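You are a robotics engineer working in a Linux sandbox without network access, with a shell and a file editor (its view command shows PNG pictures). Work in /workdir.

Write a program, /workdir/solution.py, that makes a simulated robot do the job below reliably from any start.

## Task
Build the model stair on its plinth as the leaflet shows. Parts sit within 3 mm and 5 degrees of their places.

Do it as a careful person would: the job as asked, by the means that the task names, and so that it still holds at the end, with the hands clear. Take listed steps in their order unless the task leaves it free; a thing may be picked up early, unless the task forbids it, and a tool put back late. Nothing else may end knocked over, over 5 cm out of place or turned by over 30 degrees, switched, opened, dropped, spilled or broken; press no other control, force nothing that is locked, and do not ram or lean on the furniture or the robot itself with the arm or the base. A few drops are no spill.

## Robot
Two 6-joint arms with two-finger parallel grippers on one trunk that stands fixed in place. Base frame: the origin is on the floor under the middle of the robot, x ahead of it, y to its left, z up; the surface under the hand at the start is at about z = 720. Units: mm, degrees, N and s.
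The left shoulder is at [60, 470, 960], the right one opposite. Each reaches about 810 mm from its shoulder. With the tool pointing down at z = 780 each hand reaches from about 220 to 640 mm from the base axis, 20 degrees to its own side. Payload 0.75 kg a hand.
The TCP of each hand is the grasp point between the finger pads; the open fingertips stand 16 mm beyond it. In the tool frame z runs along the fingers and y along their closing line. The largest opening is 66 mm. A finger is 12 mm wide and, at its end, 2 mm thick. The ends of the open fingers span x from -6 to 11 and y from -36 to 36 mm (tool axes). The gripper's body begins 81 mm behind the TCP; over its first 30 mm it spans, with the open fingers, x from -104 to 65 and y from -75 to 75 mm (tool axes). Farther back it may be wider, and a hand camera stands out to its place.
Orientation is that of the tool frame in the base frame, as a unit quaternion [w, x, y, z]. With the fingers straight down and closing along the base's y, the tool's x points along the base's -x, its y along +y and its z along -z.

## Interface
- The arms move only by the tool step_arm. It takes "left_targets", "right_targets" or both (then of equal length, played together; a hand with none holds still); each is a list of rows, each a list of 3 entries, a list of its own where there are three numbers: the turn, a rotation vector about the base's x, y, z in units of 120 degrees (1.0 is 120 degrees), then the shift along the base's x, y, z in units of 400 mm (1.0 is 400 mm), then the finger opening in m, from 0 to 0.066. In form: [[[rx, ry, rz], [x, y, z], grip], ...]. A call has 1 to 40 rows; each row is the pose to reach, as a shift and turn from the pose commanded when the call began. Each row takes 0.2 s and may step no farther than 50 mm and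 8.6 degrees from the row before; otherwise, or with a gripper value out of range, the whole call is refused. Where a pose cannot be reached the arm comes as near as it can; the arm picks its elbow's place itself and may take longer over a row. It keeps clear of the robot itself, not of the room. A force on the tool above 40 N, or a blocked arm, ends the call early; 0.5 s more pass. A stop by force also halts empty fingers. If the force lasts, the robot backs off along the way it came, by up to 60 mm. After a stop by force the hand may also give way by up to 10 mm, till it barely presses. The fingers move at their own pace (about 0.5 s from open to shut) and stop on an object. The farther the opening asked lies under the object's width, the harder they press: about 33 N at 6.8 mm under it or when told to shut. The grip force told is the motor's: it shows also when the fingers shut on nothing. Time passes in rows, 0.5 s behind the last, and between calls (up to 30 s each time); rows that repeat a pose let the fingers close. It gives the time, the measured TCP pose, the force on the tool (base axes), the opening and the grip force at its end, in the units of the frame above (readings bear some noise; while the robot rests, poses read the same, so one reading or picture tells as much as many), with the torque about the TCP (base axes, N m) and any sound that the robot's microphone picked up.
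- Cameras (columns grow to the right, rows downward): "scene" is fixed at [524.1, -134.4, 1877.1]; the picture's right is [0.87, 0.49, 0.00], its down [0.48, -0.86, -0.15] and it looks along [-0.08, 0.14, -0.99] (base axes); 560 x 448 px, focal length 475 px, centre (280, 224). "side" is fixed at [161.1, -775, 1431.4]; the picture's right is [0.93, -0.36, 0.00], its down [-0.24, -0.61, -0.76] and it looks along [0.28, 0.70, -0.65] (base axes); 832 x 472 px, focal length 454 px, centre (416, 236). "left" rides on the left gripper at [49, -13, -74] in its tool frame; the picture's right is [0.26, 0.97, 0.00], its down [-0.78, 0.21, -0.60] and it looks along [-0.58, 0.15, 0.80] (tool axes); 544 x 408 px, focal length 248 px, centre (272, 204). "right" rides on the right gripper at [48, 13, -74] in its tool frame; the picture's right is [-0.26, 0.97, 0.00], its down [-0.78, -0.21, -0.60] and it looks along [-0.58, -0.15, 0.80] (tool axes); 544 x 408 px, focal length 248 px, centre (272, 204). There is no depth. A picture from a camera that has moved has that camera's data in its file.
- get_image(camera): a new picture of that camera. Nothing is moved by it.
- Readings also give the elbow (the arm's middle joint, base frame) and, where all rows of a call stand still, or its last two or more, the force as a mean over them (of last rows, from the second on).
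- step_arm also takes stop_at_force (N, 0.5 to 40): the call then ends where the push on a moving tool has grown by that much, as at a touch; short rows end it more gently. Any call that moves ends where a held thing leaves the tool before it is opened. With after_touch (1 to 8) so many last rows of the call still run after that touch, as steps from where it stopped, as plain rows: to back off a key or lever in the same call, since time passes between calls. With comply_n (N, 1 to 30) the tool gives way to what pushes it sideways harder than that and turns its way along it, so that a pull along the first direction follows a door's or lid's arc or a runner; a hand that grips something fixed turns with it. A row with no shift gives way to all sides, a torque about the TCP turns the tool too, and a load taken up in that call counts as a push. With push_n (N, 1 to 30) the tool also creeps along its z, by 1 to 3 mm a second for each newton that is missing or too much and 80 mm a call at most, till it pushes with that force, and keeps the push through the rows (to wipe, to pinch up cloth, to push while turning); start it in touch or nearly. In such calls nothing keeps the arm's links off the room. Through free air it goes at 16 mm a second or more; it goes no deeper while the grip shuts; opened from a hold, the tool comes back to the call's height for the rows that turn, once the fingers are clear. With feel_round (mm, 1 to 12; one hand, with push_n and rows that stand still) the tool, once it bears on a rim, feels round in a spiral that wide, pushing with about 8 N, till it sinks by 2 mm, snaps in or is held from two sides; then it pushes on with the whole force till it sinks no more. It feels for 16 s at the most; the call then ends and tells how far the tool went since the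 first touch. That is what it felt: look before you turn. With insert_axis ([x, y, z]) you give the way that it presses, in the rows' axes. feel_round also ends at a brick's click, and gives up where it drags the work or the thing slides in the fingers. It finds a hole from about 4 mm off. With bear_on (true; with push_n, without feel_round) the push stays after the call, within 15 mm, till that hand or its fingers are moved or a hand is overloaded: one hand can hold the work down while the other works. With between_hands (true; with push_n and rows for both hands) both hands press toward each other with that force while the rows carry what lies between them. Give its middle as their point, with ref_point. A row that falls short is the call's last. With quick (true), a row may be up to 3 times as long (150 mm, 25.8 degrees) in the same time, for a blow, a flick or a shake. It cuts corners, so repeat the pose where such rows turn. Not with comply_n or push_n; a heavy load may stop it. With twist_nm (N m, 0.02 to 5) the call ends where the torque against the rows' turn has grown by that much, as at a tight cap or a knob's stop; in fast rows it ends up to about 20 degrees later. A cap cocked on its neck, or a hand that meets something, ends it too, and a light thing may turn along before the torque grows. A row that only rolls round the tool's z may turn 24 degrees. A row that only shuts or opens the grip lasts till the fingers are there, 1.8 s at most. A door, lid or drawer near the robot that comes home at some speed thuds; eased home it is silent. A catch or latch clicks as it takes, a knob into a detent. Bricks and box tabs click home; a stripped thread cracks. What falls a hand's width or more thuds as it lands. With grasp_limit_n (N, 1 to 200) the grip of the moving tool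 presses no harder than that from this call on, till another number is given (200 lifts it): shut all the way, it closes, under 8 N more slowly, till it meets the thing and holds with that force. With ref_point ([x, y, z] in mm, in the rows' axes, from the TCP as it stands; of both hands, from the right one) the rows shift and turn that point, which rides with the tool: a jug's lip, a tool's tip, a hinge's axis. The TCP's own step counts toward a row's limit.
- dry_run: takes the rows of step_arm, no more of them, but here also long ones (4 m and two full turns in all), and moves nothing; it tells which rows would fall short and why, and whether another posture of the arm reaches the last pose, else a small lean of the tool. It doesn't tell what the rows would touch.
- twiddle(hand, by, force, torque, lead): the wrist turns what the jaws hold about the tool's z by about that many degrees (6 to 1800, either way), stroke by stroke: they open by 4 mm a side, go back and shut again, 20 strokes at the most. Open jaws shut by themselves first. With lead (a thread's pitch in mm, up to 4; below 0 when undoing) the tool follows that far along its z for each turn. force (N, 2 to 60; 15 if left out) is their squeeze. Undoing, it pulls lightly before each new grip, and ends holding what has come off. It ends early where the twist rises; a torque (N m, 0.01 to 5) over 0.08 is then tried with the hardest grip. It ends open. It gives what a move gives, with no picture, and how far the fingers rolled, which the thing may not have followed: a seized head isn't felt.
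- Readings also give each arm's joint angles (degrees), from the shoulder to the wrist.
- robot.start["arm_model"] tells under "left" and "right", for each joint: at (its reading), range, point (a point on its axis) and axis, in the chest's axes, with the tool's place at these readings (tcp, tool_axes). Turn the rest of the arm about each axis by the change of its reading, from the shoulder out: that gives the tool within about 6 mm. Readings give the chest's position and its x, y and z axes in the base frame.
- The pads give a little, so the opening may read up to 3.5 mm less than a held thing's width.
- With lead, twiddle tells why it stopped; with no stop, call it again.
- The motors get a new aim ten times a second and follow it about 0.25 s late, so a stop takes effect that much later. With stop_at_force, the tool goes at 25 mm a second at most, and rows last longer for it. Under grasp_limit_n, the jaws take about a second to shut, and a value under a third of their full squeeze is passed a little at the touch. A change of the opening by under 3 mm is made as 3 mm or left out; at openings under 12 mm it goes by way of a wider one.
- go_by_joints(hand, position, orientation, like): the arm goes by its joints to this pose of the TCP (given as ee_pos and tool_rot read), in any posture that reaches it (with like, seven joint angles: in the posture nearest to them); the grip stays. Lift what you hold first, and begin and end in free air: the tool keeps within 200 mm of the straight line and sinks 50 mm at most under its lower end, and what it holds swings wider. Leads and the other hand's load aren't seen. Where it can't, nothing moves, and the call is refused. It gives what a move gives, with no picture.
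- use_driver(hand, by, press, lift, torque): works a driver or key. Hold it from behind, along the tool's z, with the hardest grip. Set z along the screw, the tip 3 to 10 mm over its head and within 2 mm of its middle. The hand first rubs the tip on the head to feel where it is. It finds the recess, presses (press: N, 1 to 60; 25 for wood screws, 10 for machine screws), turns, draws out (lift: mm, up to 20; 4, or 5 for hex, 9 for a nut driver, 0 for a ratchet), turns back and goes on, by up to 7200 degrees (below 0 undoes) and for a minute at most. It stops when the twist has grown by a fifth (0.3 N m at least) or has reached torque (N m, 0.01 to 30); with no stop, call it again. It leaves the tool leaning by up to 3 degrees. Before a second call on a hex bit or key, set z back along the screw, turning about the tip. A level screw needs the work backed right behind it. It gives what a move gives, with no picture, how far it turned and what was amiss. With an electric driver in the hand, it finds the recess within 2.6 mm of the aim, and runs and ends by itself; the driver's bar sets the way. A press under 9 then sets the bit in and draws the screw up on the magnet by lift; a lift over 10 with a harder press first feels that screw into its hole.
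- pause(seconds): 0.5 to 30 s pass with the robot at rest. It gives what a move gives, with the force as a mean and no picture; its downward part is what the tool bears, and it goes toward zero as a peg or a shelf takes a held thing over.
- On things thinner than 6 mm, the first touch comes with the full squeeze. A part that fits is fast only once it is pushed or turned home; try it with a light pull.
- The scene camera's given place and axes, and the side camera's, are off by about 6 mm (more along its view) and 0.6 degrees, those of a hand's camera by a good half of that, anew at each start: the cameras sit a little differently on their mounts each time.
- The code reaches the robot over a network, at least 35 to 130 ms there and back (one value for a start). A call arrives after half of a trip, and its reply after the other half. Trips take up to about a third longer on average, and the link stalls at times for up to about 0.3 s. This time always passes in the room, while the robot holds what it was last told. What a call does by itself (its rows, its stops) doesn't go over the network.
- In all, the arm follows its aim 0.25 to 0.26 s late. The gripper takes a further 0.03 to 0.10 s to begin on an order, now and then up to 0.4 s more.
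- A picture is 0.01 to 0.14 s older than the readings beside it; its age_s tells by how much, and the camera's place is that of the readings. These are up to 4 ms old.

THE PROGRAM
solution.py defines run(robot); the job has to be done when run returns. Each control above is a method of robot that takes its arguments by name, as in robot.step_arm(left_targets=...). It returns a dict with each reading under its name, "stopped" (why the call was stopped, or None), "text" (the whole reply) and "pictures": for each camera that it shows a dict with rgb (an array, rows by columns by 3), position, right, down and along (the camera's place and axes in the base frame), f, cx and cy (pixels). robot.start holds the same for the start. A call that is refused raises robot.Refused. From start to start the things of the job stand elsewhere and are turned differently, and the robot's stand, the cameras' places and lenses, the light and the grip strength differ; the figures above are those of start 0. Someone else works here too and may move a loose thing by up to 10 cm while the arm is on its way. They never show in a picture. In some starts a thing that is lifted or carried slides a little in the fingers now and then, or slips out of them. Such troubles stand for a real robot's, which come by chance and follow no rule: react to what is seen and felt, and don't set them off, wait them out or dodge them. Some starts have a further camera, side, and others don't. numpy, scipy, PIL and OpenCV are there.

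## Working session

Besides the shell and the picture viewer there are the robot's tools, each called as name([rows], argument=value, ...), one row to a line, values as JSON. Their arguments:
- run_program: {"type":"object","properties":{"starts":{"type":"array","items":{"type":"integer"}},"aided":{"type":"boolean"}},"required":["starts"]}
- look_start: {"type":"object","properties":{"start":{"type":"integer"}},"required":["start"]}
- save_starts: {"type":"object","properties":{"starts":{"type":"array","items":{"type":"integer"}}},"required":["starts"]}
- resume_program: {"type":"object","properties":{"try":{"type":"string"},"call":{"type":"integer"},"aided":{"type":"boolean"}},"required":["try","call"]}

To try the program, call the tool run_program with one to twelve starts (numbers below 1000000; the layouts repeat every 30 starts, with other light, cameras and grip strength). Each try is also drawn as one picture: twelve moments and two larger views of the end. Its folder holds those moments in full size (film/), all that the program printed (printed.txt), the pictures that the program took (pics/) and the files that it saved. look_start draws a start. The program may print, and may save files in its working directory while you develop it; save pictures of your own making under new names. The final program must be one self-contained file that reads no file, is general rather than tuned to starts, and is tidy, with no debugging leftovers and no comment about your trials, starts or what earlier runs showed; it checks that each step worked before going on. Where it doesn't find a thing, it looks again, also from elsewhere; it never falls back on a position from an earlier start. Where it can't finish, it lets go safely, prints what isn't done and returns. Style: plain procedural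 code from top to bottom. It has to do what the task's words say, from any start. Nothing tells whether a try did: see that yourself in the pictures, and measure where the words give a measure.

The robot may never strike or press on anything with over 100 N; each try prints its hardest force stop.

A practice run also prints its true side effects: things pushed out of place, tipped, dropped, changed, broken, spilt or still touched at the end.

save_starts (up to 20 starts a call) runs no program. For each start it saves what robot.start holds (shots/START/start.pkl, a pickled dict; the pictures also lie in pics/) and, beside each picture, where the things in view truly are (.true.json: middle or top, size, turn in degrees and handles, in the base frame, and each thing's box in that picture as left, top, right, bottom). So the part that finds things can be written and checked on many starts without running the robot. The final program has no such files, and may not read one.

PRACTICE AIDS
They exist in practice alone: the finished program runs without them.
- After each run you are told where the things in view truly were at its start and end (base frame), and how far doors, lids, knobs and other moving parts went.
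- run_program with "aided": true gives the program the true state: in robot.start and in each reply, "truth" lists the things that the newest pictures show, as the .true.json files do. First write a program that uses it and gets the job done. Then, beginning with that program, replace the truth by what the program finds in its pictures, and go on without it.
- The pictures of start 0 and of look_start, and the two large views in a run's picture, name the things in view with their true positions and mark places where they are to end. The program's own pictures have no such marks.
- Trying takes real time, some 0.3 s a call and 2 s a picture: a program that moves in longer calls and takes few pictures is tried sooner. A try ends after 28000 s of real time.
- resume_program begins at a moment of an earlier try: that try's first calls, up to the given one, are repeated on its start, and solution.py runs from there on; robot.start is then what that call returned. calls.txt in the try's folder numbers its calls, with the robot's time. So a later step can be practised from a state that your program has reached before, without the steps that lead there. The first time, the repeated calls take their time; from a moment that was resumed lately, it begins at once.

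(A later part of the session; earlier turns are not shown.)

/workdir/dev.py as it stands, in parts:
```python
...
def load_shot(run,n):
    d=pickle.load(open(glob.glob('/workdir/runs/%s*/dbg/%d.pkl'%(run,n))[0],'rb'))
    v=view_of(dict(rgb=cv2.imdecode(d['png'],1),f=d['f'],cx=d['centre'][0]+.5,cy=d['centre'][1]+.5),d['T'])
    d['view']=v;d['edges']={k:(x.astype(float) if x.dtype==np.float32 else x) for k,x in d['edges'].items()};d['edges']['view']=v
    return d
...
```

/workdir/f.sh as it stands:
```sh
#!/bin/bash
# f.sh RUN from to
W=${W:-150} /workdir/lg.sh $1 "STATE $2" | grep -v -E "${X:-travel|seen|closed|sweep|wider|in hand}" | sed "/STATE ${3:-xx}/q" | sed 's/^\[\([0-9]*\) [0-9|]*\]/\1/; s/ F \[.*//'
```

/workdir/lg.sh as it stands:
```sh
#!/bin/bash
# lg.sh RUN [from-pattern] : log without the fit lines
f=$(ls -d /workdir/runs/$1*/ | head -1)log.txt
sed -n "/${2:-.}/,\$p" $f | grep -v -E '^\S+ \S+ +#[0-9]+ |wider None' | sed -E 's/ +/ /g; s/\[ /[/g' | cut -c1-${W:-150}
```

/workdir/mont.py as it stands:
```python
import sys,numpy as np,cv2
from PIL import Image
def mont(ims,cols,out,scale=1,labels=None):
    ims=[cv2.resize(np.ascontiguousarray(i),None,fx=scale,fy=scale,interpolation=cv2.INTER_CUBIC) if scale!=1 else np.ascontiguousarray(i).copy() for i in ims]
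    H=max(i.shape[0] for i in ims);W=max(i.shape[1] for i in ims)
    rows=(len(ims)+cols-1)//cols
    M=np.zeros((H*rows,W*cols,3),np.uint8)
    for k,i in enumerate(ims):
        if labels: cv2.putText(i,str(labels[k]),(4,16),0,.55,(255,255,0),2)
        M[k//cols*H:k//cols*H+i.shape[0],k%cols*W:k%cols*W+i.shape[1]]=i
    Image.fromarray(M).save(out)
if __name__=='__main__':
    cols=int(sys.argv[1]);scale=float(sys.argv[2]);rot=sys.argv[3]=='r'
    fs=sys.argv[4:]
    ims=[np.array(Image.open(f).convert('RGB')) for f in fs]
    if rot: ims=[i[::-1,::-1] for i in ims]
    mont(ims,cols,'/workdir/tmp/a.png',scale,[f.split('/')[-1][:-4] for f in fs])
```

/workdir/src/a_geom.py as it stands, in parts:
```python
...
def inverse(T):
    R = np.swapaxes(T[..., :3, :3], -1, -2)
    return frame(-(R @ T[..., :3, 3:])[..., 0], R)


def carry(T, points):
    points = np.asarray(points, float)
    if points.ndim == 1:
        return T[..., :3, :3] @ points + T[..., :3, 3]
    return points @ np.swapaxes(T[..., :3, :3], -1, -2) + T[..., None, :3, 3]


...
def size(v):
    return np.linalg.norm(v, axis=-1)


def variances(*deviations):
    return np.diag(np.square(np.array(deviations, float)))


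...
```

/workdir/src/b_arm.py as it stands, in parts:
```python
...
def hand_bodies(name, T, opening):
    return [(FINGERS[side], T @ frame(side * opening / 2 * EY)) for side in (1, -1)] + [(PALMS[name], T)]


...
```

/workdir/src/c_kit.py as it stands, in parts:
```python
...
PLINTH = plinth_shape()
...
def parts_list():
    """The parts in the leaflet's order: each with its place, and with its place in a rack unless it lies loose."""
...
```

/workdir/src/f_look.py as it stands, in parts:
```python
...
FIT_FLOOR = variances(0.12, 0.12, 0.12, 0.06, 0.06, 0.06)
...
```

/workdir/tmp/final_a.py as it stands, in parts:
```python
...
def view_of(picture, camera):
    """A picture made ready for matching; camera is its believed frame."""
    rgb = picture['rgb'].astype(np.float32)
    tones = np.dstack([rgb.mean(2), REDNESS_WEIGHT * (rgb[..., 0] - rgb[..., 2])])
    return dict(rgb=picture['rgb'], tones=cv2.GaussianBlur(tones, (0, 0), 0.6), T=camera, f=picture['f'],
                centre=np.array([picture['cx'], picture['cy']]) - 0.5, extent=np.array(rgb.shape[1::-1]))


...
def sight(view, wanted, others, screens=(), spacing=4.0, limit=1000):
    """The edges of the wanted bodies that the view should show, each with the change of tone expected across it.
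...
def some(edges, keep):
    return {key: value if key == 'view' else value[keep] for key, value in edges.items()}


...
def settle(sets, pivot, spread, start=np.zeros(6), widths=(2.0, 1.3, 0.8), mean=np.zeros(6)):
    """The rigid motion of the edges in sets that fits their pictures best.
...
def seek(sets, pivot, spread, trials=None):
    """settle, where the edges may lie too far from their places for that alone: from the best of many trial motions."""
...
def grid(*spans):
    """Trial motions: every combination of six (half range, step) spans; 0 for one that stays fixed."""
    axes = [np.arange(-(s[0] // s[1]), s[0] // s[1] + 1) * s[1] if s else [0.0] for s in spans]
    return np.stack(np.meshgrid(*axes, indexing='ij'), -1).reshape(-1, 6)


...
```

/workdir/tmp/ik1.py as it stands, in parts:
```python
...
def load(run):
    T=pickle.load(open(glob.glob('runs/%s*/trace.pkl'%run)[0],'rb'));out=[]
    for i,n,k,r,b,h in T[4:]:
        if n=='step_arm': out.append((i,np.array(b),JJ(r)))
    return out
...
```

View /workdir/tmp/a.png

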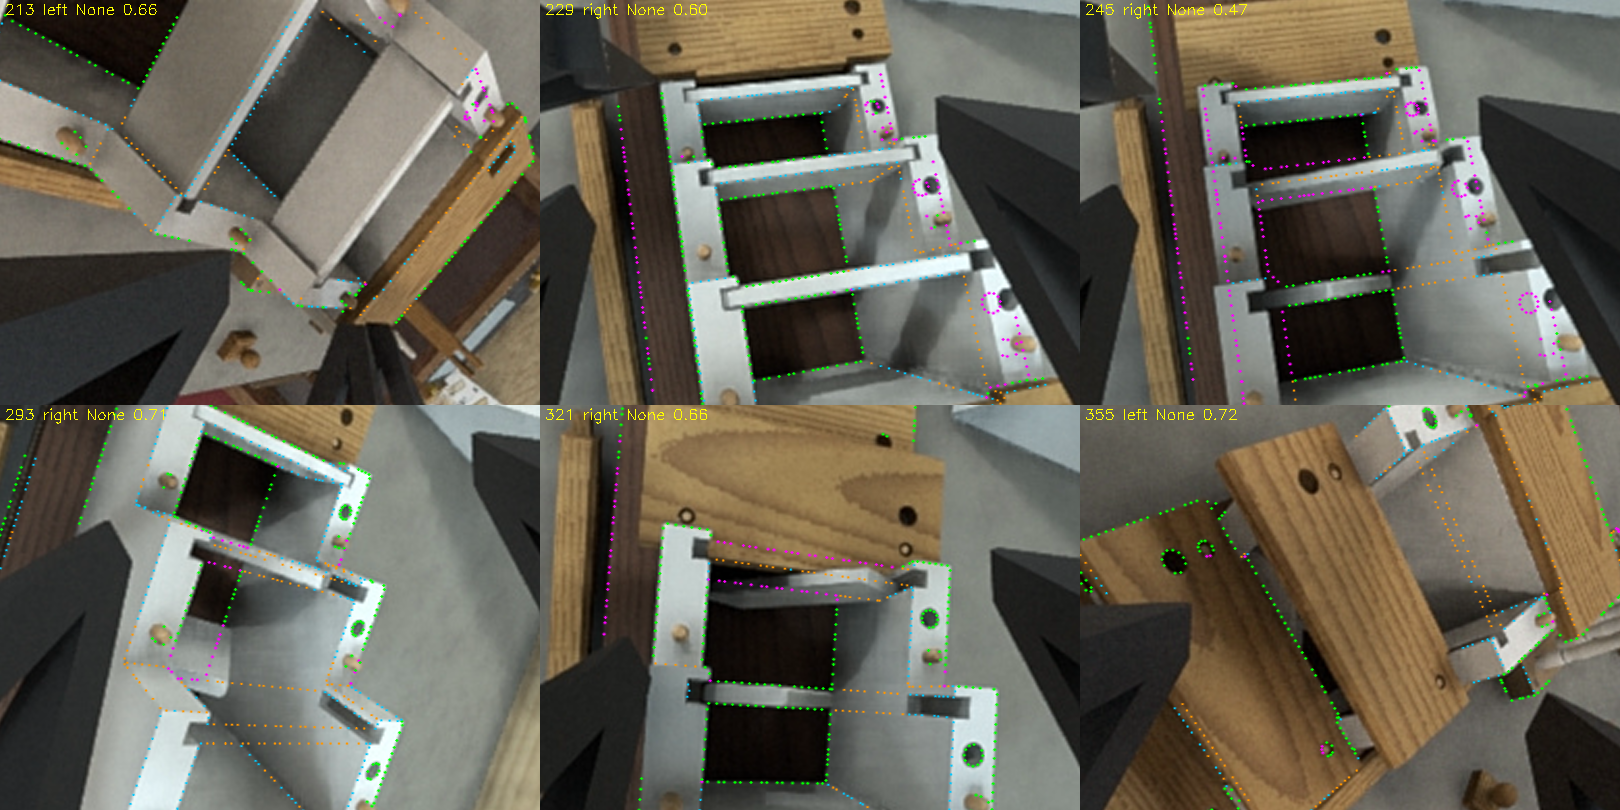

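```bash
cd /workdir; ls tmp | head -100; ls tmp/*leaf* pics 2>/dev/null | head -20
```

```text
a.png
atstat.py
b.png
ba1.pkl
ba2.pkl
ba3.pkl
ba3.py
bp.py
cal19.pkl
cal29.pkl
cams5.pkl
crop.py
crop2.py
e3.py
e4.py
e5.py
e6.py
e7.py
e8.py
e9.py
exp1.py
exp2.py
exp3.py
exp4.py
exp5.py
exp6.py
exp7.py
fg.py
fg0.pkl
fg2.pkl
fg2.py
final_a.py
fine.pkl
fine.py
fitsag.py
ik1.py
ik2.py
j1.py
j2.py
j3.py
j4.py
j5.py
lag.py
lay.py
leaf.py
m0.png
m1.png
m2.png
m3.png
m4.png
mont2.py
o1
o2
off.py
offstat.py
per.pkl
per.py
per2.py
pl.py
pl2.py
r1.py
steps.pkl
surv.py
surv2.py
surv3.py
surv4.py
t.py
t2.py
t3.py
t4.py
t_pick.py
t_pick2.py
t_rail.py
t_rail2.py
t_rail3.py
t_rail4.py
t_rail5.py
t_rest.py
top.py
tr.py
tri.py
unw.py
tmp/leaf.py

pics:
```

View /workdir/start0/pics/000_side.png

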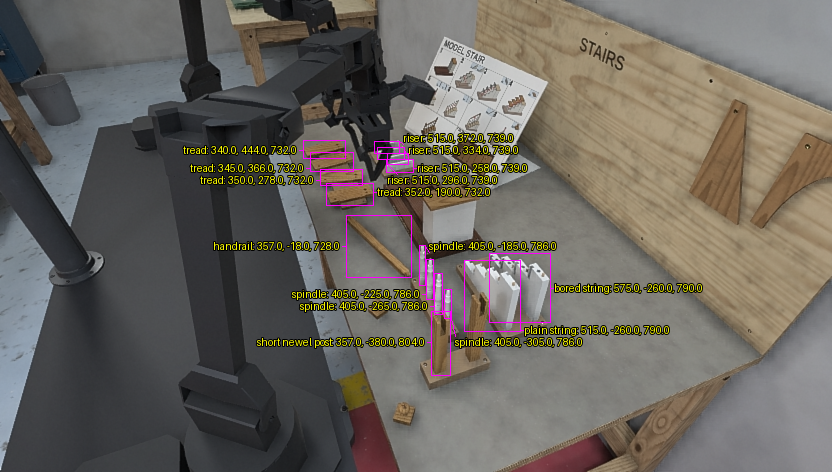

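```bash
cd /workdir; cat tmp/unw.py | head -30; ls runs | head -40 | tr '\n' ' '; ls runs/001*/pics | head -40 | tr '\n' ' '; ls -la tmp/*.png
```

```text
import sys;sys.path.insert(0,'/workdir')
from dev import *
P={p['name']:p for p in parts_list()}
def unw(d,T,o,u,v,ur,vr,s=8):
    U,V=np.meshgrid(np.arange(*ur,1/s),np.arange(*vr,1/s))
    pts=carry(T,(np.array(o)+U[...,None]*u+V[...,None]*v).reshape(-1,3)).reshape(U.shape+(3,))
    im=cv2.remap(d['view']['rgb'],project(d['view'],pts)[0].astype(np.float32),None,cv2.INTER_CUBIC)
    for z in range(int(np.ceil(ur[0]/10)*10),int(ur[1]),10):
        x=int((z-ur[0])*s);cv2.line(im,(x,0),(x,10),(255,255,0),1);cv2.putText(im,str(z),(x+2,20),0,.4,(255,255,0),1)
    return im
if __name__=='__main__':
  ims=[]
  for n in (340,360,260,284,268,298):
    d=load_shot('023',n);T=d['poses'][d['name']][0];T=d['M']@T
    e=carry(inverse(T),d['view']['T'][:3,3]);v=unit(np.cross(EZ,e))
    im=unw(d,T,(0,0,0),EZ,v,(-25,110),(-9,9),10)
    for z,r in [(-20, 2), (-17, 3), (0, 3), (0, 6), (17, 6), (21, 4.9), (27, 5.4), (35, 6.1), (68, 4.4), (73, 5),(76, 4.5), (87, 4.3), (87, 3.1), (100, 2.9), (104, 1.9)]:
        for sg in (1,-1): cv2.circle(im,(int((z+25)*10),int((sg*r+9)*10)),2,(255,0,0),-1)
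    ims.append(im)
  d=load_shot('023',187);ims.append(unw(d,P['short post']['place'],(0,9.9,0),EZ,EX,(10,145),(-12,12),10))
  d=load_shot('023',188);ims.append(unw(d,P['short post']['place'],(0,-9.9,0),EZ,EX,(10,145),(-12,12),10))
  d=load_shot('023',230);ims.append(unw(d,P['tall post']['place'],(0,9.9,0),EZ,EX,(25,160),(-12,12),10))
  Image.fromarray(np.vstack(ims)).save('tmp/a.png')
002_start1 004_start0 005_start6 006_start21 007_start19 007_start29 008_start0 009_start0 010_start0 011_start0 012_start0 013_start0 014_start0 015_start0 016_start0 017_start0 018_start0 019_start0 019_start33 019_start64 020_start0 021_start0 022_start0 023_start0 024_start0 025_start0 025_start3 026_start0 026_start3 027_start3 028_start3 029_start3 030_start1 030_start2 030_start6 030_start8 031_start0 031_start3 032_start0 033_start1 -rw-r--r-- 1 agent agent 1436230 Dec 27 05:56 tmp/a.png
-rw-r--r-- 1 agent agent 1143838 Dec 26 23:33 tmp/b.png
-rw-r--r-- 1 agent agent 2352494 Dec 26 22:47 tmp/m0.png
-rw-r--r-- 1 agent agent 2243152 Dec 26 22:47 tmp/m1.png
-rw-r--r-- 1 agent agent 2330151 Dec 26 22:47 tmp/m2.png
-rw-r--r-- 1 agent agent 2442749 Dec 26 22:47 tmp/m3.png
-rw-r--r-- 1 agent agent 2362829 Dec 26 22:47 tmp/m4.pngls: cannot access 'runs/001*/pics': No such file or directory
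```

```bash
cd /workdir; for r in 002_start1 004_start0 005_start6 006_start21 007_start19; do echo $r; ls runs/$r | tr '\n' ' '; ls runs/$r/pics 2>/dev/null | grep png | head -50 | tr '\n' ' '; echo; done; df -h /workdir | tail -1; du -sh runs
```

```text
002_start1
pics 000_left.png 000_right.png 000_scene.png 000_side.png 
004_start0
calls.txt film film.png log.pkl pics printed.txt solution.py 000_left.png 000_right.png 000_scene.png 000_side.png 002_left.png 004_left.png 007_left.png 009_left.png 011_left.png 013_left.png 016_left.png 018_left.png 020_left.png 023_left.png 025_left.png 027_left.png 
005_start6
calls.txt film film.png log.pkl pics printed.txt solution.py 000_left.png 000_right.png 000_scene.png 000_side.png 003_left.png 006_left.png 008_left.png 010_left.png 013_left.png 015_left.png 019_left.png 021_left.png 024_left.png 026_left.png 029_left.png 031_left.png 033_left.png 036_left.png 038_left.png 040_left.png 045_left.png 048_left.png 050_left.png 052_left.png 055_left.png 057_left.png 059_left.png 064_right.png 066_right.png 068_right.png 071_right.png 073_right.png 075_right.png 078_right.png 081_right.png 085_right.png 087_right.png 089_right.png 093_right.png 095_right.png 098_right.png 100_right.png 103_right.png 105_right.png 
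006_start21
calls.txt film film.png log.pkl pics printed.txt solution.py x.txt 000_left.png 000_right.png 000_scene.png 000_side.png 005_left.png 007_left.png 009_left.png 012_left.png 015_left.png 018_left.png 020_left.png 022_left.png 025_left.png 027_left.png 029_left.png 032_left.png 034_left.png 036_left.png 038_left.png 041_left.png 043_left.png 045_left.png 047_left.png 049_left.png 052_left.png 054_left.png 056_left.png 058_left.png 060_left.png 063_left.png 065_left.png 067_left.png 069_left.png 071_left.png 074_left.png 076_left.png 078_left.png 080_left.png 082_left.png 085_left.png 087_left.png 089_left.png 091_left.png 093_left.png 096_left.png 098_left.png 100_left.png 102_left.png 104_left.png 107_left.png 
007_start19
calls.txt film film.png log.pkl pics printed.txt solution.py x.txt 000_left.png 000_right.png 000_scene.png 000_side.png 006_left.png 008_left.png 011_left.png 013_left.png 015_left.png 018_left.png 023_right.png 025_right.png 027_right.png 030_right.png 032_right.png 034_right.png 038_left.png 041_left.png 043_left.png 046_left.png 048_left.png 051_left.png 053_left.png 055_left.png 058_left.png 060_left.png 063_left.png 066_left.png 068_left.png 071_left.png 073_left.png 076_left.png 078_left.png 081_left.png 083_left.png 086_left.png 088_left.png 091_left.png 093_left.png 095_left.png 098_left.png 100_left.png 102_left.png 105_left.png 107_left.png 109_left.png 112_left.png 114_left.png 116_left.png 119_left.png 
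/dev/vda        252G  8.0G   74G  10% /
6.0G	runs
```

```bash
cd /workdir; python3 - <<'E'
import sys;sys.path.insert(0,'/workdir')
from mont import mont
from PIL import Image
import numpy as np,glob
fs=sorted(glob.glob('runs/004_start0/pics/0[0-2]*_left.png'))
mont([np.array(Image.open(f).convert('RGB').resize((400,300))) for f in fs[1:13]],4,'tmp/a.png');print(fs)
E
```

```text
['runs/004_start0/pics/000_left.png', 'runs/004_start0/pics/002_left.png', 'runs/004_start0/pics/004_left.png', 'runs/004_start0/pics/007_left.png', 'runs/004_start0/pics/009_left.png', 'runs/004_start0/pics/011_left.png', 'runs/004_start0/pics/013_left.png', 'runs/004_start0/pics/016_left.png', 'runs/004_start0/pics/018_left.png', 'runs/004_start0/pics/020_left.png', 'runs/004_start0/pics/023_left.png', 'runs/004_start0/pics/025_left.png', 'runs/004_start0/pics/027_left.png']
```

View /workdir/tmp/a.png

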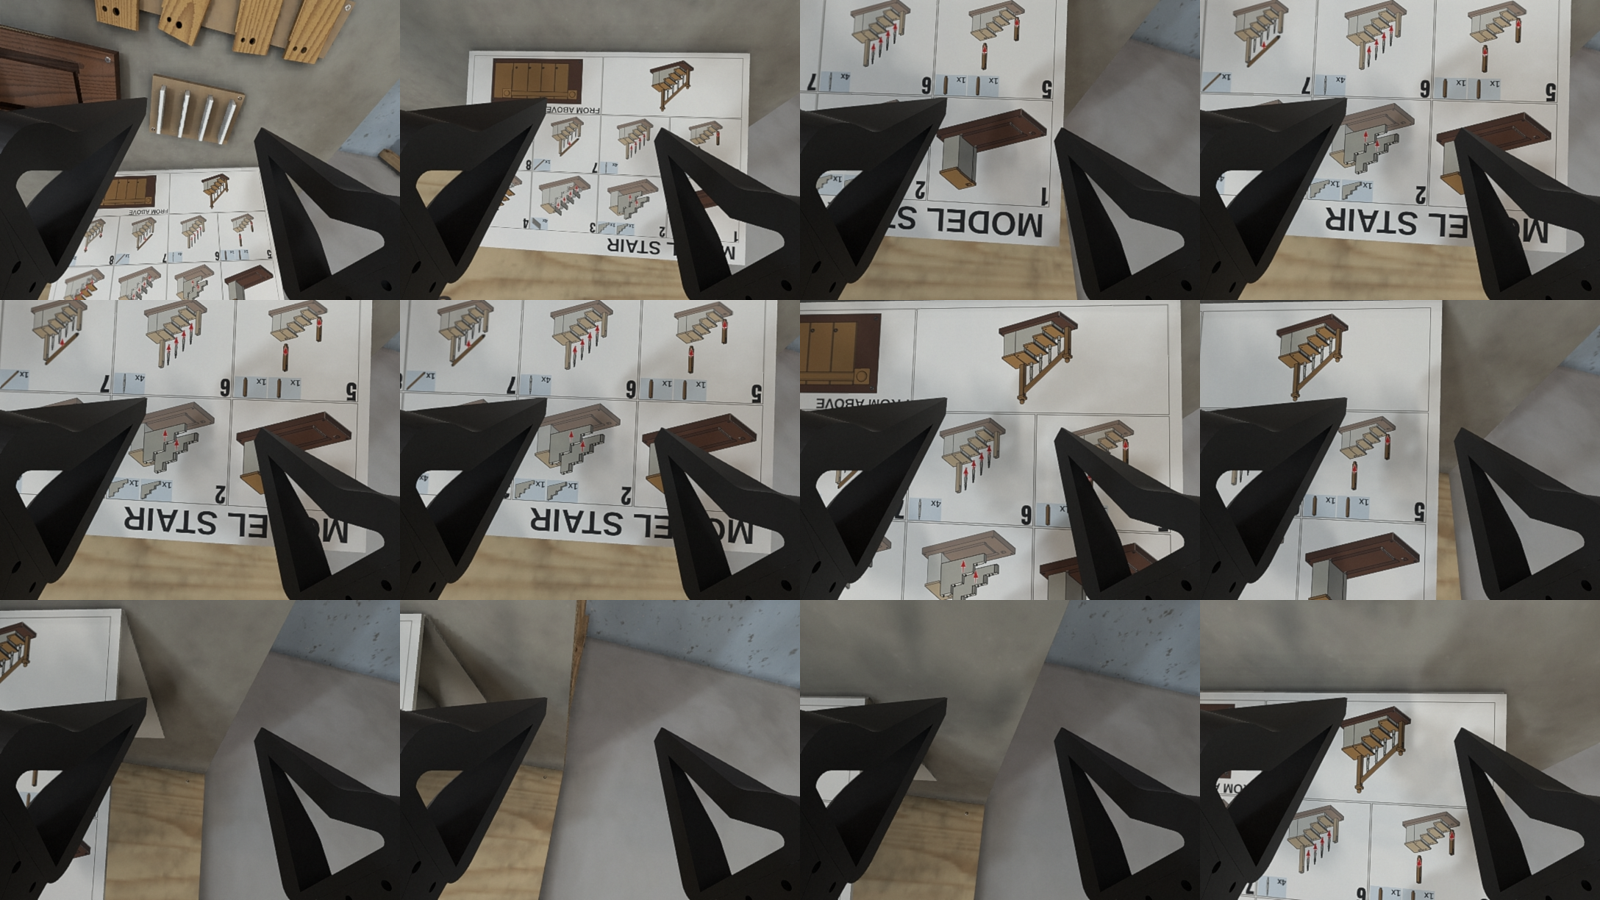

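```bash
cd /workdir; cat > tmp/lean.py <<'E'
import sys;sys.path.insert(0,'/workdir')
from dev import *
import re
P={q['name']:q for q in parts_list()}
for run in sys.argv[1:]:
  for dd in sorted(glob.glob('/workdir/runs/%s*/'%run)):
    r=dd.split('/')[-2];st=None;out={};
    for l in open(dd+'log.txt'):
        m=re.match(r'\[(\d+) \d+\|\d+\] STATE (.*) call',l)
        if m: st=m[2]
        m=re.match(r'\[(\d+) \d+\|\d+\]\s+#(\d+) (\w+) (.*) n (\d+) q',l)
        if not m or st not in('riser 3','riser 4','tread 1','tread 2'): continue
        d=load_shot(r+'/',int(m[2])) if 0 else None
        dat=pickle.load(open(dd+'dbg/%s.pkl'%m[2],'rb'))
        v=view_of(dict(rgb=cv2.imdecode(dat['png'],1),f=dat['f'],cx=dat['centre'][0]+.5,cy=dat['centre'][1]+.5),dat['T'])
        if dat['name'] is None: v['T']=inverse(dat['M'])@v['T']
        else: continue
        if size(v['T'][:3,3]-[0,0,90])>260: continue
        ps=dat['poses'];others=[(PLINTH,np.eye(4))]
        scr=[b for n in('left','right') for b in hand_bodies(n,ps[n][0],ps[n][1])[:2 if n==dat['who'] else 3]]
        res=[]
        for s,sg in(('plain string',-1),('bored string',1)):
            oth=others+[(P[n]['kind']['form'],ps[n][0]) for n in P if n in ps and n!=s]
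            e=sight(v,[(P[s]['kind']['form'],P[s]['place'])],oth,scr,3)
            e=some(e,e['points'][:,2]>75)
            piv=np.array([42*sg,0,14.])
            if e['weight'].sum()<12: res.append(None);continue
            x,left,q=seek([e],piv,variances(.1,.1,.1,.05,2,.05),grid(0,0,0,0,(6,.25),0))
            res.append((sg*np.radians(x[4])*120,q) if np.sqrt(left[4,4])<.2 and q>.45 else None)
        if any(res): out.setdefault(st,[]).append('%s:%s/%s'%(m[1],*['%.1f'%a[0] if a else '-' for a in res]))
    print(r)
    for k,v in out.items(): print('   ',k,' '.join(v[-5:]))
E
OMP_NUM_THREADS=1 python3 tmp/lean.py 034 036 > tmp/o1 & OMP_NUM_THREADS=1 python3 tmp/lean.py 035 033 > tmp/o2; wait; cat tmp/o1 tmp/o2 | grep -v "riser 3" | cut -c1-130
```

```text
034_start0
    riser 4 243:-/0.2 246:-/0.2 270:-0.0/0.1
    tread 1 321:0.4/-0.3 324:0.2/- 324:0.2/-0.0 339:-0.2/- 339:-0.0/0.0
    tread 2 389:-0.1/- 392:-0.2/- 392:0.0/- 404:-0.3/- 404:0.4/-
034_start11
    riser 4 308:0.4/0.0 311:-/-0.0 311:0.1/-0.1 329:0.2/0.3 329:0.3/-0.0
    tread 1 360:0.6/- 363:-0.3/- 378:-0.2/-
    tread 2 413:-/0.4 416:0.1/- 416:-/0.1 431:-0.5/- 431:0.4/-0.5
034_start14
    riser 4 529:0.3/-
    tread 1 547:-/-0.1 550:-/-0.1 565:-/-0.1
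    tread 2 585:0.2/- 588:-0.0/- 588:0.0/-0.0 606:0.0/- 606:-0.2/0.5
034_start4
    riser 4 322:-0.3/0.1 325:-/0.1 325:-0.0/-0.3 346:-0.1/-0.2 346:-0.2/-0.4
    tread 1 365:0.0/-0.3 368:-0.4/0.3 383:-0.0/0.0
    tread 2 400:0.1/-0.4 403:-0.2/-0.1 418:-0.3/0.3
034_start5
    riser 4 312:-0.3/0.4 315:-/0.3 315:-0.2/0.1 333:-0.0/0.3 333:0.3/-0.5
    tread 1 398:-0.5/- 398:-/-0.1 401:-/-0.0 412:0.2/- 433:0.4/-
    tread 2 500:-/-0.2 503:-0.3/- 503:-/-0.2 518:0.0/- 518:0.3/0.1
034_start7
    riser 4 329:0.3/-0.2 332:-/-0.1 332:0.1/-0.0 353:-0.0/0.2 353:-0.2/0.1
    tread 2 449:0.2/- 449:0.6/-0.5 452:0.1/- 452:0.4/-0.5 467:-0.2/-0.2
036_start13
    riser 4 306:0.2/0.0 309:-/0.3 309:0.2/-0.0 330:-0.1/0.6 330:0.0/0.1
    tread 1 367:-0.5/-
    tread 2 431:-0.2/0.5 434:-0.1/- 434:0.0/0.5 449:-0.0/- 449:-0.1/0.4
036_start24
    riser 4 304:-0.1/- 307:-0.2/- 337:-0.7/1.0
    tread 1 376:-0.1/- 379:-/-0.4 379:-0.1/- 394:-/-0.1 394:-0.0/-
    tread 2 449:0.0/0.3 452:0.1/0.2 459:0.1/0.1 462:0.1/0.1 477:-0.0/0.1
036_start26
    riser 4 281:-/0.2 284:-/-0.4 302:0.1/-0.1
    tread 1 337:0.2/- 340:-0.2/0.3 359:0.5/-0.2 362:0.2/0.2 377:0.3/0.1
    tread 2 439:0.3/- 442:0.2/-0.3 442:0.4/- 454:0.2/- 454:0.4/-
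036_start40
036_start42
    riser 4 357:-0.1/0.1 360:-/0.0 360:-0.0/-0.1 378:0.1/0.0 378:0.0/0.0
    tread 1 398:0.2/-0.1 401:0.0/0.0 416:-/0.2
    tread 2 435:0.2/-0.4 438:-0.2/0.1 453:-0.4/0.1
036_start63
    riser 4 346:-0.0/6.1 349:0.2/- 349:-0.1/5.9 367:0.3/- 367:0.5/5.4
    tread 1 439:3.9/- 461:-0.6/0.4 464:-0.4/0.1 479:-0.3/- 479:-0.2/0.0
    tread 2 499:-0.3/0.0 502:-0.1/-0.1 520:-0.4/0.1
035_start10
    riser 4 336:0.1/-0.0 339:-/-0.0 339:0.4/-0.4 357:-0.1/0.4 357:-0.1/-0.3
    tread 1 376:0.3/-0.2 379:-0.0/0.1 394:0.1/-0.2
    tread 2 416:-/-0.1 419:-/0.3 434:-/0.1
035_start12
    riser 4 331:-0.4/0.6 334:-/0.5 334:-0.1/0.2 352:0.3/0.1 352:0.0/0.2
    tread 1 372:0.2/- 375:-0.1/- 393:-0.4/-
    tread 2 412:-0.3/0.3 415:0.0/0.2 433:-0.3/0.2
035_start2
    riser 4 257:-0.6/0.2 260:-/0.2 260:-0.2/-0.1 281:-0.2/0.3 281:-0.1/-0.0
    tread 1 323:-0.3/- 326:0.1/- 357:0.7/- 360:0.5/- 387:0.1/-
    tread 2 424:-0.2/- 427:0.0/- 442:-0.1/-0.5
035_start3
    riser 4 555:-/0.3 555:-0.2/0.4 558:-0.2/- 558:-0.0/0.1 576:0.0/-0.1
    tread 1 599:0.0/- 599:0.1/-0.1 602:-0.3/0.5 617:0.3/- 617:0.0/0.1
    tread 2 647:-0.1/0.3 650:0.1/- 650:-0.1/0.2 662:-0.2/- 662:-0.1/-0.0
035_start8
    riser 4 329:0.5/-0.5 332:-/-0.4 332:0.1/-0.0 350:-0.1/0.4 350:0.1/0.2
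    tread 1 369:-/0.0 372:-/0.2 384:-/0.1
    tread 2 405:0.6/-0.2 408:0.2/0.3 420:-0.0/0.6
035_start9
    riser 4 247:-/-0.4 250:-/0.2 271:0.1/-0.2
    tread 1 322:0.2/0.0 322:0.1/0.3 325:0.2/0.0 343:-0.6/- 343:-0.4/0.3
    tread 2 412:0.0/- 415:-0.3/0.2 415:-0.0/- 430:-0.2/- 430:0.3/-
033_start1
    riser 4 254:-/0.1 257:-/-0.0 284:-0.3/0.4
    tread 1 375:0.2/- 378:0.3/- 407:0.5/- 410:0.2/- 428:0.0/-
    tread 2 481:1.0/-1.3 481:-0.1/0.6 484:0.2/- 484:0.7/-0.8 496:0.2/-0.2
033_start6
    riser 4 236:0.1/- 239:-0.2/- 270:-0.9/-
    tread 1 288:-/-0.5 291:-/0.4 309:-/0.4
    tread 2 355:0.5/-0.1 358:-0.1/0.5 373:0.3/-0.2
```

```bash
cd /workdir; X="travel|wider|posts" ./f.sh 036_start24 "spindle 1" "spindle 2" | grep -v '#' | cut -c1-150
```

```text
771 STATE spindle 1 call 771
771 PLAN spindle 1 0 0 1.09 left at [1. -0. 77.] dir [0.5 -0.5 -0.7] cl [-1. -1. -0.]
783 seen spindle 1 [-0.22 -0.12 0.01 -0. 0.04 -0. ]
784 closed 8.3 for 9.5 tool moved [0.08 2.06 -1.48 0.22 0.09 0.22]
786 in hand 0.73 [1.61 -0.2 -1.1 -0.06 -1. -0.07] 8.3
786 PLAN spindle 1 0.12 0 0.02 left at [0. -0. 75.] dir [0.6 -0.5 -0.7] cl [-1. -1. -0.]
791 at 0.64 [1.33 -0.25 48.02 0.23 -1.02 0.03]
794 at 0.75 [0.77 1.33 31.37 0.58 -0.97 0.09]
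798 lower 0 15.25 0.59 h 23.1 off [6.29 -1.46 23.1 -0.48 0.44 -0.48]
801 lower 1 15.1 0.52 h 22.98 off [6. -1.66 22.98 -0.29 -0.39 -0.48]
804 lower 2 14.98 0 h 22.57 off [3.76 -1.36 22.57 -0.27 -0.76 -0.23]
807 lower 3 14.57 0.3 h 22.68 off [4.09 -2.46 22.68 -0.14 -0.84 -0.36]
810 at 0.74 [0.75 1.93 33.28 -0.03 -0.19 0.3 ]
813 at 0.81 [0.31 0.74 30.94 -0.15 -0.22 0.19]
817 lower 0 17.01 0.73 h 22.91 off [1.03 0.37 22.91 0.21 0.24 -0.35]
820 lower 1 14.91 0.69 h 24.62 off [-2.12 -3.1 24.61 -0.68 1.31 -0.5 ]
823 lower 2 16.62 0.7 h 25.41 off [-1.64 -2.57 25.41 -1.02 0.67 0.11]
826 lower 3 17.41 0.74 h 25.58 off [-1.59 -2.37 25.58 -0.74 0.45 0.02]
829 at 0.77 [-0.52 -0.32 33.59 0.55 -0.82 -0.29]
832 at 0.76 [-0.15 0.92 30.64 0.28 -0.27 -0.08]
836 lower 0 17.86 0.73 h 26.39 off [-1.92 -2.59 26.39 -0.3 1.03 -0.59]
839 lower 1 18.39 0.7 h 28.64 off [-2.13 -3.39 28.63 -0.66 1.13 -0.53]
842 lower 2 20.64 0 h 26.17 off [3.48 -1.67 26.17 -0.05 -0.73 -0.03]
845 lower 3 18.17 0 h 25.51 off [4.66 -2.02 25.51 -0.33 -1.02 -0.09]
848 at 0.73 [-0.68 -1.8 34.53 -0.22 -0.21 -0.31]
851 at 0.72 [-0.35 -0.54 31.33 0.03 -0.13 -0.2 ]
855 lower 0 18.98 0.67 h 28.99 off [-2.38 -3.04 28.99 -0.92 1.36 -0.24]
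858 lower 1 20.99 0 h 27.26 off [1.57 -2.23 27.26 -0.35 -0.76 0.07]
861 lower 2 19.26 0 h 26.68 off [2.78 -1.75 26.68 -0.55 -0.84 0.34]
864 lower 3 18.68 0 h 26.01 off [4.38 -1.68 26.01 -0.6 -0.95 0.27]
866 PLAN spindle 1 1.12 0 1.7 left at [28. 9. 65.] dir [0.8 0.3 -0.6] cl [0. -1. -0.]
871 at 0.74 [1.66 0.1 45.35 -0.08 -0.48 0.02]
874 at 0.72 [1.78 0.31 29.11 -0.05 -0.76 0.03]
878 lower 0 19.24 0.74 h 26.07 off [2.03 -0.64 26.07 -0.21 -0.36 -0.15]
881 lower 1 18.07 0.73 h 25.78 off [1.37 -0.79 25.78 -0.04 -0.36 -0.2 ]
884 lower 2 17.78 0.75 h 26.04 off [1.45 -0.4 26.04 -0.54 -0.21 -0.05]
887 lower 3 18.04 0.67 h 17.79 off [1.3 -0.82 17.79 0.09 -0.5 -0.32]
890 lower 0 9.79 0.65 h 9.82 off [1.06 -0.89 9.82 -0.04 -0.36 -0.32]
893 lower 0 1.82 0.64 h 0.87 off [0.79 -0.43 0.87 -0.05 -0.25 -0.1 ]
898 PUT spindle 1 0.42 [1.52 0.3 0.49 -0.63 -1.39 0.01]
902 PUT spindle 1 0.08 [0. 0. 0. 0. 0. 0.]
904 PUT spindle 1 0.08 [0. 0. 0. 0. 0. 0.]
906 scene spindle 1 [(np.float64(1.19), array([84., 101., 6.])), (np.float64(1.17), array([100., 188., 6.])), (np.float64(1.12), array([84
908 inspect spindle 1 [1.12 1.1 0.67 0.67 0.52 0.5 ] [10.67 122.1 122.02] [84.35 97.42 5.64]
908 PLAN spindle 1 2.12 0 8.99 left LEAN 11 at [0. -1. 78.] dir [0.2 -1. -0.3] cl [-1. -0. -0.]
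916 seen spindle 1 [-0.2 -0.06 0.07 -0.04 0.01 -0.14]
917 closed 8.3 for 9.5 tool moved [1.07 -0.24 0.47 0.07 -0.1 -0.25]
919 in hand 1.2 [0.11 0.03 1.21 0.08 0.14 0.3 ] 8.3
919 PLAN spindle 1 2.25 0 0.02 left at [-0. 0. 78.] dir [0.2 -1. -0.3] cl [-1. -0. 0.]
924 at 0.76 [-0.86 -1.38 46.43 -0.14 0.64 -0.31]
927 at 0.77 [0.8 -0.88 33.72 -0.42 -0.3 -0.18]
931 lower 0 16.92 0.74 h 15.15 off [0.06 1.42 15.15 -0.15 -0.16 0.01]
934 lower 0 7.15 0.71 h 5.9 off [-0.01 0.54 5.9 -0.21 0.16 0.14]
937 lower 0 -2 0.73 h 1.38 off [0.31 -0.23 1.38 -0.31 0.51 0.06]
942 PUT spindle 1 0.7 [2.68 0.88 -0.43 -0.2 2.75 0. ]
946 PUT spindle 1 0.65 [0.47 2.58 0.45 -1.56 1.44 -0.03]
949 PUT spindle 1 0.52 [4.62 1.85 1.07 1.41 1.34 0.28]
949 PLAN spindle 1 3.25 0 0.75 left at [0. 0. 35.] dir [0.1 0.2 -1. ] cl [-1. 1. 0.]
959 seen spindle 1 [-3.44 -3.63 1.25 -1.3 1.91 -0.13]
960 closed 10.4 for 12.0 tool moved [0.29 -0.41 -0.95 0.08 0.04 0.06]
962 in hand 0.74 [-0.27 -0.12 -0.62 -0.48 0.97 0.13] 10.4
962 PLAN spindle 1 3.38 0 0.02 left at [0. 0. 34.] dir [0.1 0.2 -1. ] cl [-1. 0. -0.]
962 SET DOWN spindle 1 (array([-186.61, -263.1 , 11.56]), array([-53.57, 27.86, 20.23]))
971 inspect spindle 1 [1.5 1.5 0.92 0.91 0.86 0.72] [16.4 118.88 118.86] [-184.37 -263.08 5.95]
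974 inspect spindle 1 [0.54 0.51 0.31 0.29 0.28 0.22] [17.31 118.35 118.33] [-185.02 -262.52 5.6 ]
974 PLAN spindle 1 4.38 0 8.89 left LEAN 11 at [0. -1. 78.] dir [0.2 -1. -0.3] cl [-1. -0. 0.]
986 seen spindle 1 [-0.03 -0.04 0.09 -0.09 0.03 -0.06]
987 closed 8.3 for 9.5 tool moved [0.12 -0.47 -0.44 -0.14 -0.25 -0.08]
989 in hand 0.97 [0.65 -0.03 0.37 -0.03 0.05 -0.12] 8.3
989 PLAN spindle 1 4.5 0 0.02 left at [0. -0. 77.] dir [0.2 -1. -0.3] cl [-1. -0. -0.]
994 at 0.75 [0.34 -1.48 48.69 -0.38 0.27 -0.48]
997 at 0.73 [1.33 0.97 30.67 0.07 -0.46 0.14]
1001 lower 0 14.8 0.66 h 14.32 off [-0.62 -0.14 14.32 -0.19 -0.19 0.29]
1004 lower 0 6.32 0.71 h 10.57 off [-0.18 -0.69 10.57 -0.12 -0.19 0.16]
1007 lower 0 2.57 0.69 h 5.27 off [0.37 -1. 5.27 0.3 -0.3 -0.03]
1010 lower 0 -2 0.73 h 1.74 off [-0.32 -1.04 1.73 0.17 -0.34 -0.13]
1015 PUT spindle 1 0.6 [1.99 -0.08 -0.73 0.14 1.24 -0.07]
1015 STATE spindle 2 call 1015
```

```bash
cd /workdir; cat > tmp/aud.py <<'E'
# aud.py RUN part [from to] : measured offset of a done part in each look at the standing things
import sys;sys.path.insert(0,'/workdir')
from dev import *
import re
P={q['name']:q for q in parts_list()}
dd=glob.glob('/workdir/runs/%s*/'%sys.argv[1])[0];s=sys.argv[2];lo,hi=map(int,sys.argv[3:5]) if sys.argv[3:] else (0,99999)
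for l in open(dd+'log.txt'):
    m=re.match(r'\[(\d+) \d+\|\d+\] STATE (.*) call',l)
    if m and lo<=int(m[1])<=hi: print(m[2])
    m=re.match(r'\[(\d+) \d+\|\d+\]\s+#(\d+) (\w+) None n (\d+) q',l)
    if not m or not lo<=int(m[1])<=hi: continue
    dat=pickle.load(open(dd+'dbg/%s.pkl'%m[2],'rb'));ps=dat['poses']
    if s not in ps or not ps[s][1]: continue
    v=view_of(dict(rgb=cv2.imdecode(dat['png'],1),f=dat['f'],cx=dat['centre'][0]+.5,cy=dat['centre'][1]+.5),dat['T'])
    v['T']=inverse(dat['M'])@v['T'];piv=carry(P[s]['place'],P[s]['kind']['middle'])
    if size(v['T'][:3,3]-piv)>260: continue
    scr=[b for n in('left','right') for b in hand_bodies(n,ps[n][0],ps[n][1])[:2 if n==dat['who'] else 3]]
    oth=[(PLINTH,np.eye(4))]+[(P[n]['kind']['form'],ps[n][0]) for n in P if n in ps and n!=s]
    e=sight(v,[(P[s]['kind']['form'],P[s]['place'])],oth,scr,3)
    if e['weight'].sum()<12: continue
    q0=settle([e],piv,FIT_FLOOR,widths=(1.3,.8))[2]
    x,left,q=seek([e],piv,variances(2,2,3,2,2,2))
    print('  %s #%s %s w %d q0 %.2f q %.2f'%(m[1],m[2],m[3],e['weight'].sum(),q0,q),x.round(1),np.sqrt(np.diag(left)).round(1))
E
OMP_NUM_THREADS=1 python3 tmp/aud.py 036_start24 "tread 1" 380 1100
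```

```text
tread 2
  429 #294 right w 74 q0 0.46 q 0.84 [-0.1 -0.2 -0.2 -1.8 -0.5 -0.7] [0.8 1.2 1.  1.  0.8 1. ]
  449 #302 left w 63 q0 0.61 q 0.77 [ 0.4 -0.1 -1.  -0.5  0.1  0.1] [0.7 0.9 1.6 1.2 1.4 0.8]
  452 #306 left w 68 q0 0.63 q 0.74 [ 0.5 -0.1 -0.4 -1.  -0.4 -0.4] [0.7 0.7 1.  1.  0.6 0.5]
  459 #312 left w 70 q0 0.61 q 0.74 [ 0.3 -0.3 -0.3 -1.  -0.3 -0.4] [0.7 0.7 1.1 1.  0.7 0.5]
  462 #316 left w 71 q0 0.54 q 0.74 [ 0.6 -0.5 -0.2 -1.  -0.3 -0.4] [0.7 0.6 1.  1.  0.6 0.5]
  477 #326 left w 99 q0 0.69 q 0.79 [ 0.  -0.1 -0.5 -1.  -0.3 -0.3] [0.8 0.6 1.  1.  0.5 0.4]
tread 3
  494 #338 left w 18 q0 0.55 q 0.83 [-0.3 -0.  -0.3  0.2 -0.5 -0.1] [0.9 1.1 2.7 1.8 1.7 1.1]
  512 #346 right w 57 q0 0.71 q 0.80 [ 0.1  0.6 -1.  -0.9 -0.4 -0.4] [0.8 0.9 1.6 1.5 1.1 0.6]
  512 #347 left w 106 q0 0.58 q 0.67 [-0.8 -0.3 -1.4  0.5 -0.3  0.1] [0.9 0.3 1.  1.1 1.2 0.5]
  515 #350 right w 49 q0 0.47 q 0.86 [ 0.4 -0.6 -0.7 -0.5 -0.2 -0.3] [1.4 1.2 1.7 1.7 1.3 1. ]
  515 #351 left w 106 q0 0.65 q 0.70 [-1.  -0.1 -0.6  0.6 -0.3  0.2] [0.9 0.3 1.  1.1 1.2 0.5]
  530 #360 right w 59 q0 0.66 q 0.83 [-0.3 -0.1 -0.6 -0.6 -0.7 -0.6] [1.1 0.9 1.5 1.4 0.8 0.6]
  530 #361 left w 106 q0 0.61 q 0.67 [-1.2 -0.2 -0.6  0.3 -0.3  0.3] [0.9 0.3 1.  1.1 1.2 0.5]
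tread 4
  548 #372 left w 56 q0 0.72 q 0.79 [-0.2 -0.  -0.3 -0.  -1.1 -0.4] [0.3 0.7 1.9 1.7 1.5 0.6]
  568 #381 left w 69 q0 0.67 q 0.85 [-0.8  0.5  1.3  0.2 -0.5 -0.1] [0.7 0.3 2.  1.8 1.7 0.5]
  571 #384 right w 48 q0 0.60 q 0.87 [ 0.  -0.1 -0.7 -0.7  0.   0. ] [1.3 1.4 1.7 1.8 1.4 1.1]
  571 #385 left w 68 q0 0.80 q 0.83 [-0.7 -0.   1.3  0.2 -0.6 -0.1] [0.8 0.3 2.1 1.8 1.7 0.5]
  581 #393 left w 68 q0 0.79 q 0.83 [-0.6 -0.1  1.4  0.2 -0.7 -0.1] [0.7 0.4 2.1 1.8 1.7 0.5]
  584 #397 left w 67 q0 0.81 q 0.85 [-0.6 -0.1  1.3  0.2 -0.7 -0.1] [0.7 0.4 2.1 1.8 1.7 0.5]
  594 #405 left w 68 q0 0.79 q 0.84 [-0.5 -0.2  1.3  0.3 -0.7 -0.1] [0.7 0.4 2.  1.8 1.7 0.5]
  597 #409 left w 68 q0 0.78 q 0.83 [-0.5 -0.2  1.3  0.3 -0.6 -0.2] [0.7 0.4 2.1 1.8 1.7 0.5]
  610 #419 left w 67 q0 0.80 q 0.84 [-0.7 -0.1  1.1  0.2 -0.7 -0.1] [0.7 0.4 2.1 1.8 1.7 0.5]
  613 #423 left w 67 q0 0.80 q 0.84 [-0.7 -0.1  1.1  0.3 -0.6 -0.1] [0.8 0.4 2.1 1.8 1.7 0.5]
short post
  709 #484 left w 22 q0 0.78 q 0.83 [-0.1  0.3  0.1 -0.1 -0.1 -0.4] [0.3 0.8 1.7 1.9 1.7 0.8]
  709 #485 right w 103 q0 0.66 q 0.71 [ 0.1  0.1 -1.  -0.8 -0.4 -0.4] [0.5 0.5 1.4 1.6 0.9 0.4]
  712 #488 left w 26 q0 0.81 q 0.82 [-0.1  0.1  0.  -0.   0.1 -0.1] [0.3 0.8 1.5 1.9 1.6 0.8]
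  712 #489 right w 99 q0 0.64 q 0.73 [-0.3 -0.2 -0.6 -1.  -0.3 -0.3] [0.5 0.5 1.4 1.6 0.9 0.4]
  730 #500 left w 124 q0 0.64 q 0.70 [ 0.2  0.5  0.1  0.5 -0.1 -0.2] [0.3 0.5 0.9 0.8 0.9 0.5]
  730 #501 right w 95 q0 0.58 q 0.74 [-0.5 -0.3 -0.7 -0.9 -0.6 -0.3] [0.5 0.5 1.4 1.6 1.  0.4]
tall post
spindle 1
  794 #541 left w 14 q0 0.70 q 0.71 [ 0.   0.   0.3 -0.1 -0.2  0.1] [0.8 1.2 2.8 2.  2.  1.6]
  810 #547 left w 15 q0 0.61 q 0.63 [-0.2  0.3  0.3 -0.1 -0.2  0.2] [0.8 1.3 2.8 2.  1.9 1.6]
  813 #550 left w 14 q0 0.59 q 0.69 [ 0.4  0.1  0.5 -0.1 -0.2  0.2] [0.8 1.3 2.8 2.  1.9 1.6]
  832 #560 left w 12 q0 0.54 q 0.61 [ 0.1 -0.2  0.7 -0.1 -0.3 -0. ] [0.8 1.3 2.8 2.  2.  1.6]
  848 #565 left w 14 q0 0.16 q 0.62 [ 0.7  1.3  0.1 -0.1 -0.1  1.3] [0.7 1.2 2.8 2.  2.  1.6]
  851 #568 left w 13 q0 0.37 q 0.80 [ 0.2  0.7  0.3 -0.1 -0.2  0.8] [0.7 1.2 2.8 2.  2.  1.6]
  898 #584 left w 49 q0 0.14 q 0.26 [ 0.8 -0.1  4.6  0.4 -0.1  2.2] [0.5 0.5 1.  1.8 1.9 0.6]
  902 #588 left w 58 q0 0.06 q 0.10 [-1.5 -0.9 -0.2 -0.4  0.4 -0.8] [1.4 1.5 1.4 1.2 1.4 1.6]
  904 #590 left w 45 q0 0.11 q 0.13 [ 0.  -0.4  0.5 -0.1 -0.  -0.4] [0.7 1.1 1.3 2.  1.5 1.2]
  924 #600 left w 16 q0 0.23 q 0.38 [ 1.5  0.5  1.  -0.1 -0.2  0.7] [1.2 1.3 2.6 2.  2.  1.6]
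  927 #604 left w 15 q0 0.20 q 0.29 [ 0.3  0.5  0.1 -0.   0.1  0.4] [1.4 1.3 2.5 2.  1.9 1.6]
  942 #614 left w 69 q0 0.12 q 0.52 [ 2.   3.  -1.   0.   0.9 -3.7] [0.3 0.4 1.  1.6 0.8 0.4]
  946 #618 left w 103 q0 0.24 q 0.55 [ 2.1  1.8  1.1 -2.4  2.4 -1.1] [0.5 0.9 0.8 0.8 0.6 0.9]
  949 #620 left w 69 q0 0.32 q 0.58 [ 0.4  1.2 -1.7 -0.2 -0.3 -1.6] [0.8 0.9 1.9 1.6 1.5 0.7]
  952 #622 left w 62 q0 0.10 q 0.39 [ 0.3  0.8  5.1 -0.5  0.6 -2.2] [0.5 0.7 0.9 1.7 1.4 1. ]
  954 #624 left w 58 q0 0.06 q 0.85 [ 0.6  2.8  4.3  0.5  3.4 -4.9] [0.6 0.6 0.8 1.7 1.3 1. ]
  962 #626 left w 73 q0 0.09 q 0.62 [ 1.8  1.1  2.   0.5  1.4 -3.1] [0.5 0.6 1.  1.8 1.4 0.9]
  994 #638 left w 14 q0 0.05 q 0.75 [ 1.9  1.   1.3 -0.2 -0.3  1.3] [1.1 1.3 2.6 2.  1.9 1.6]
  997 #642 left w 15 q0 0.07 q 0.82 [ 1.6  0.9  1.1 -0.2 -0.3  1.1] [1.2 1.3 2.5 2.  1.8 1.6]
  1015 #654 left w 60 q0 0.19 q 0.59 [ 1.3  2.2  1.1 -0.1  2.8 -2.8] [0.3 0.5 1.4 1.6 1.1 0.5]
spindle 2
spindle 3
```

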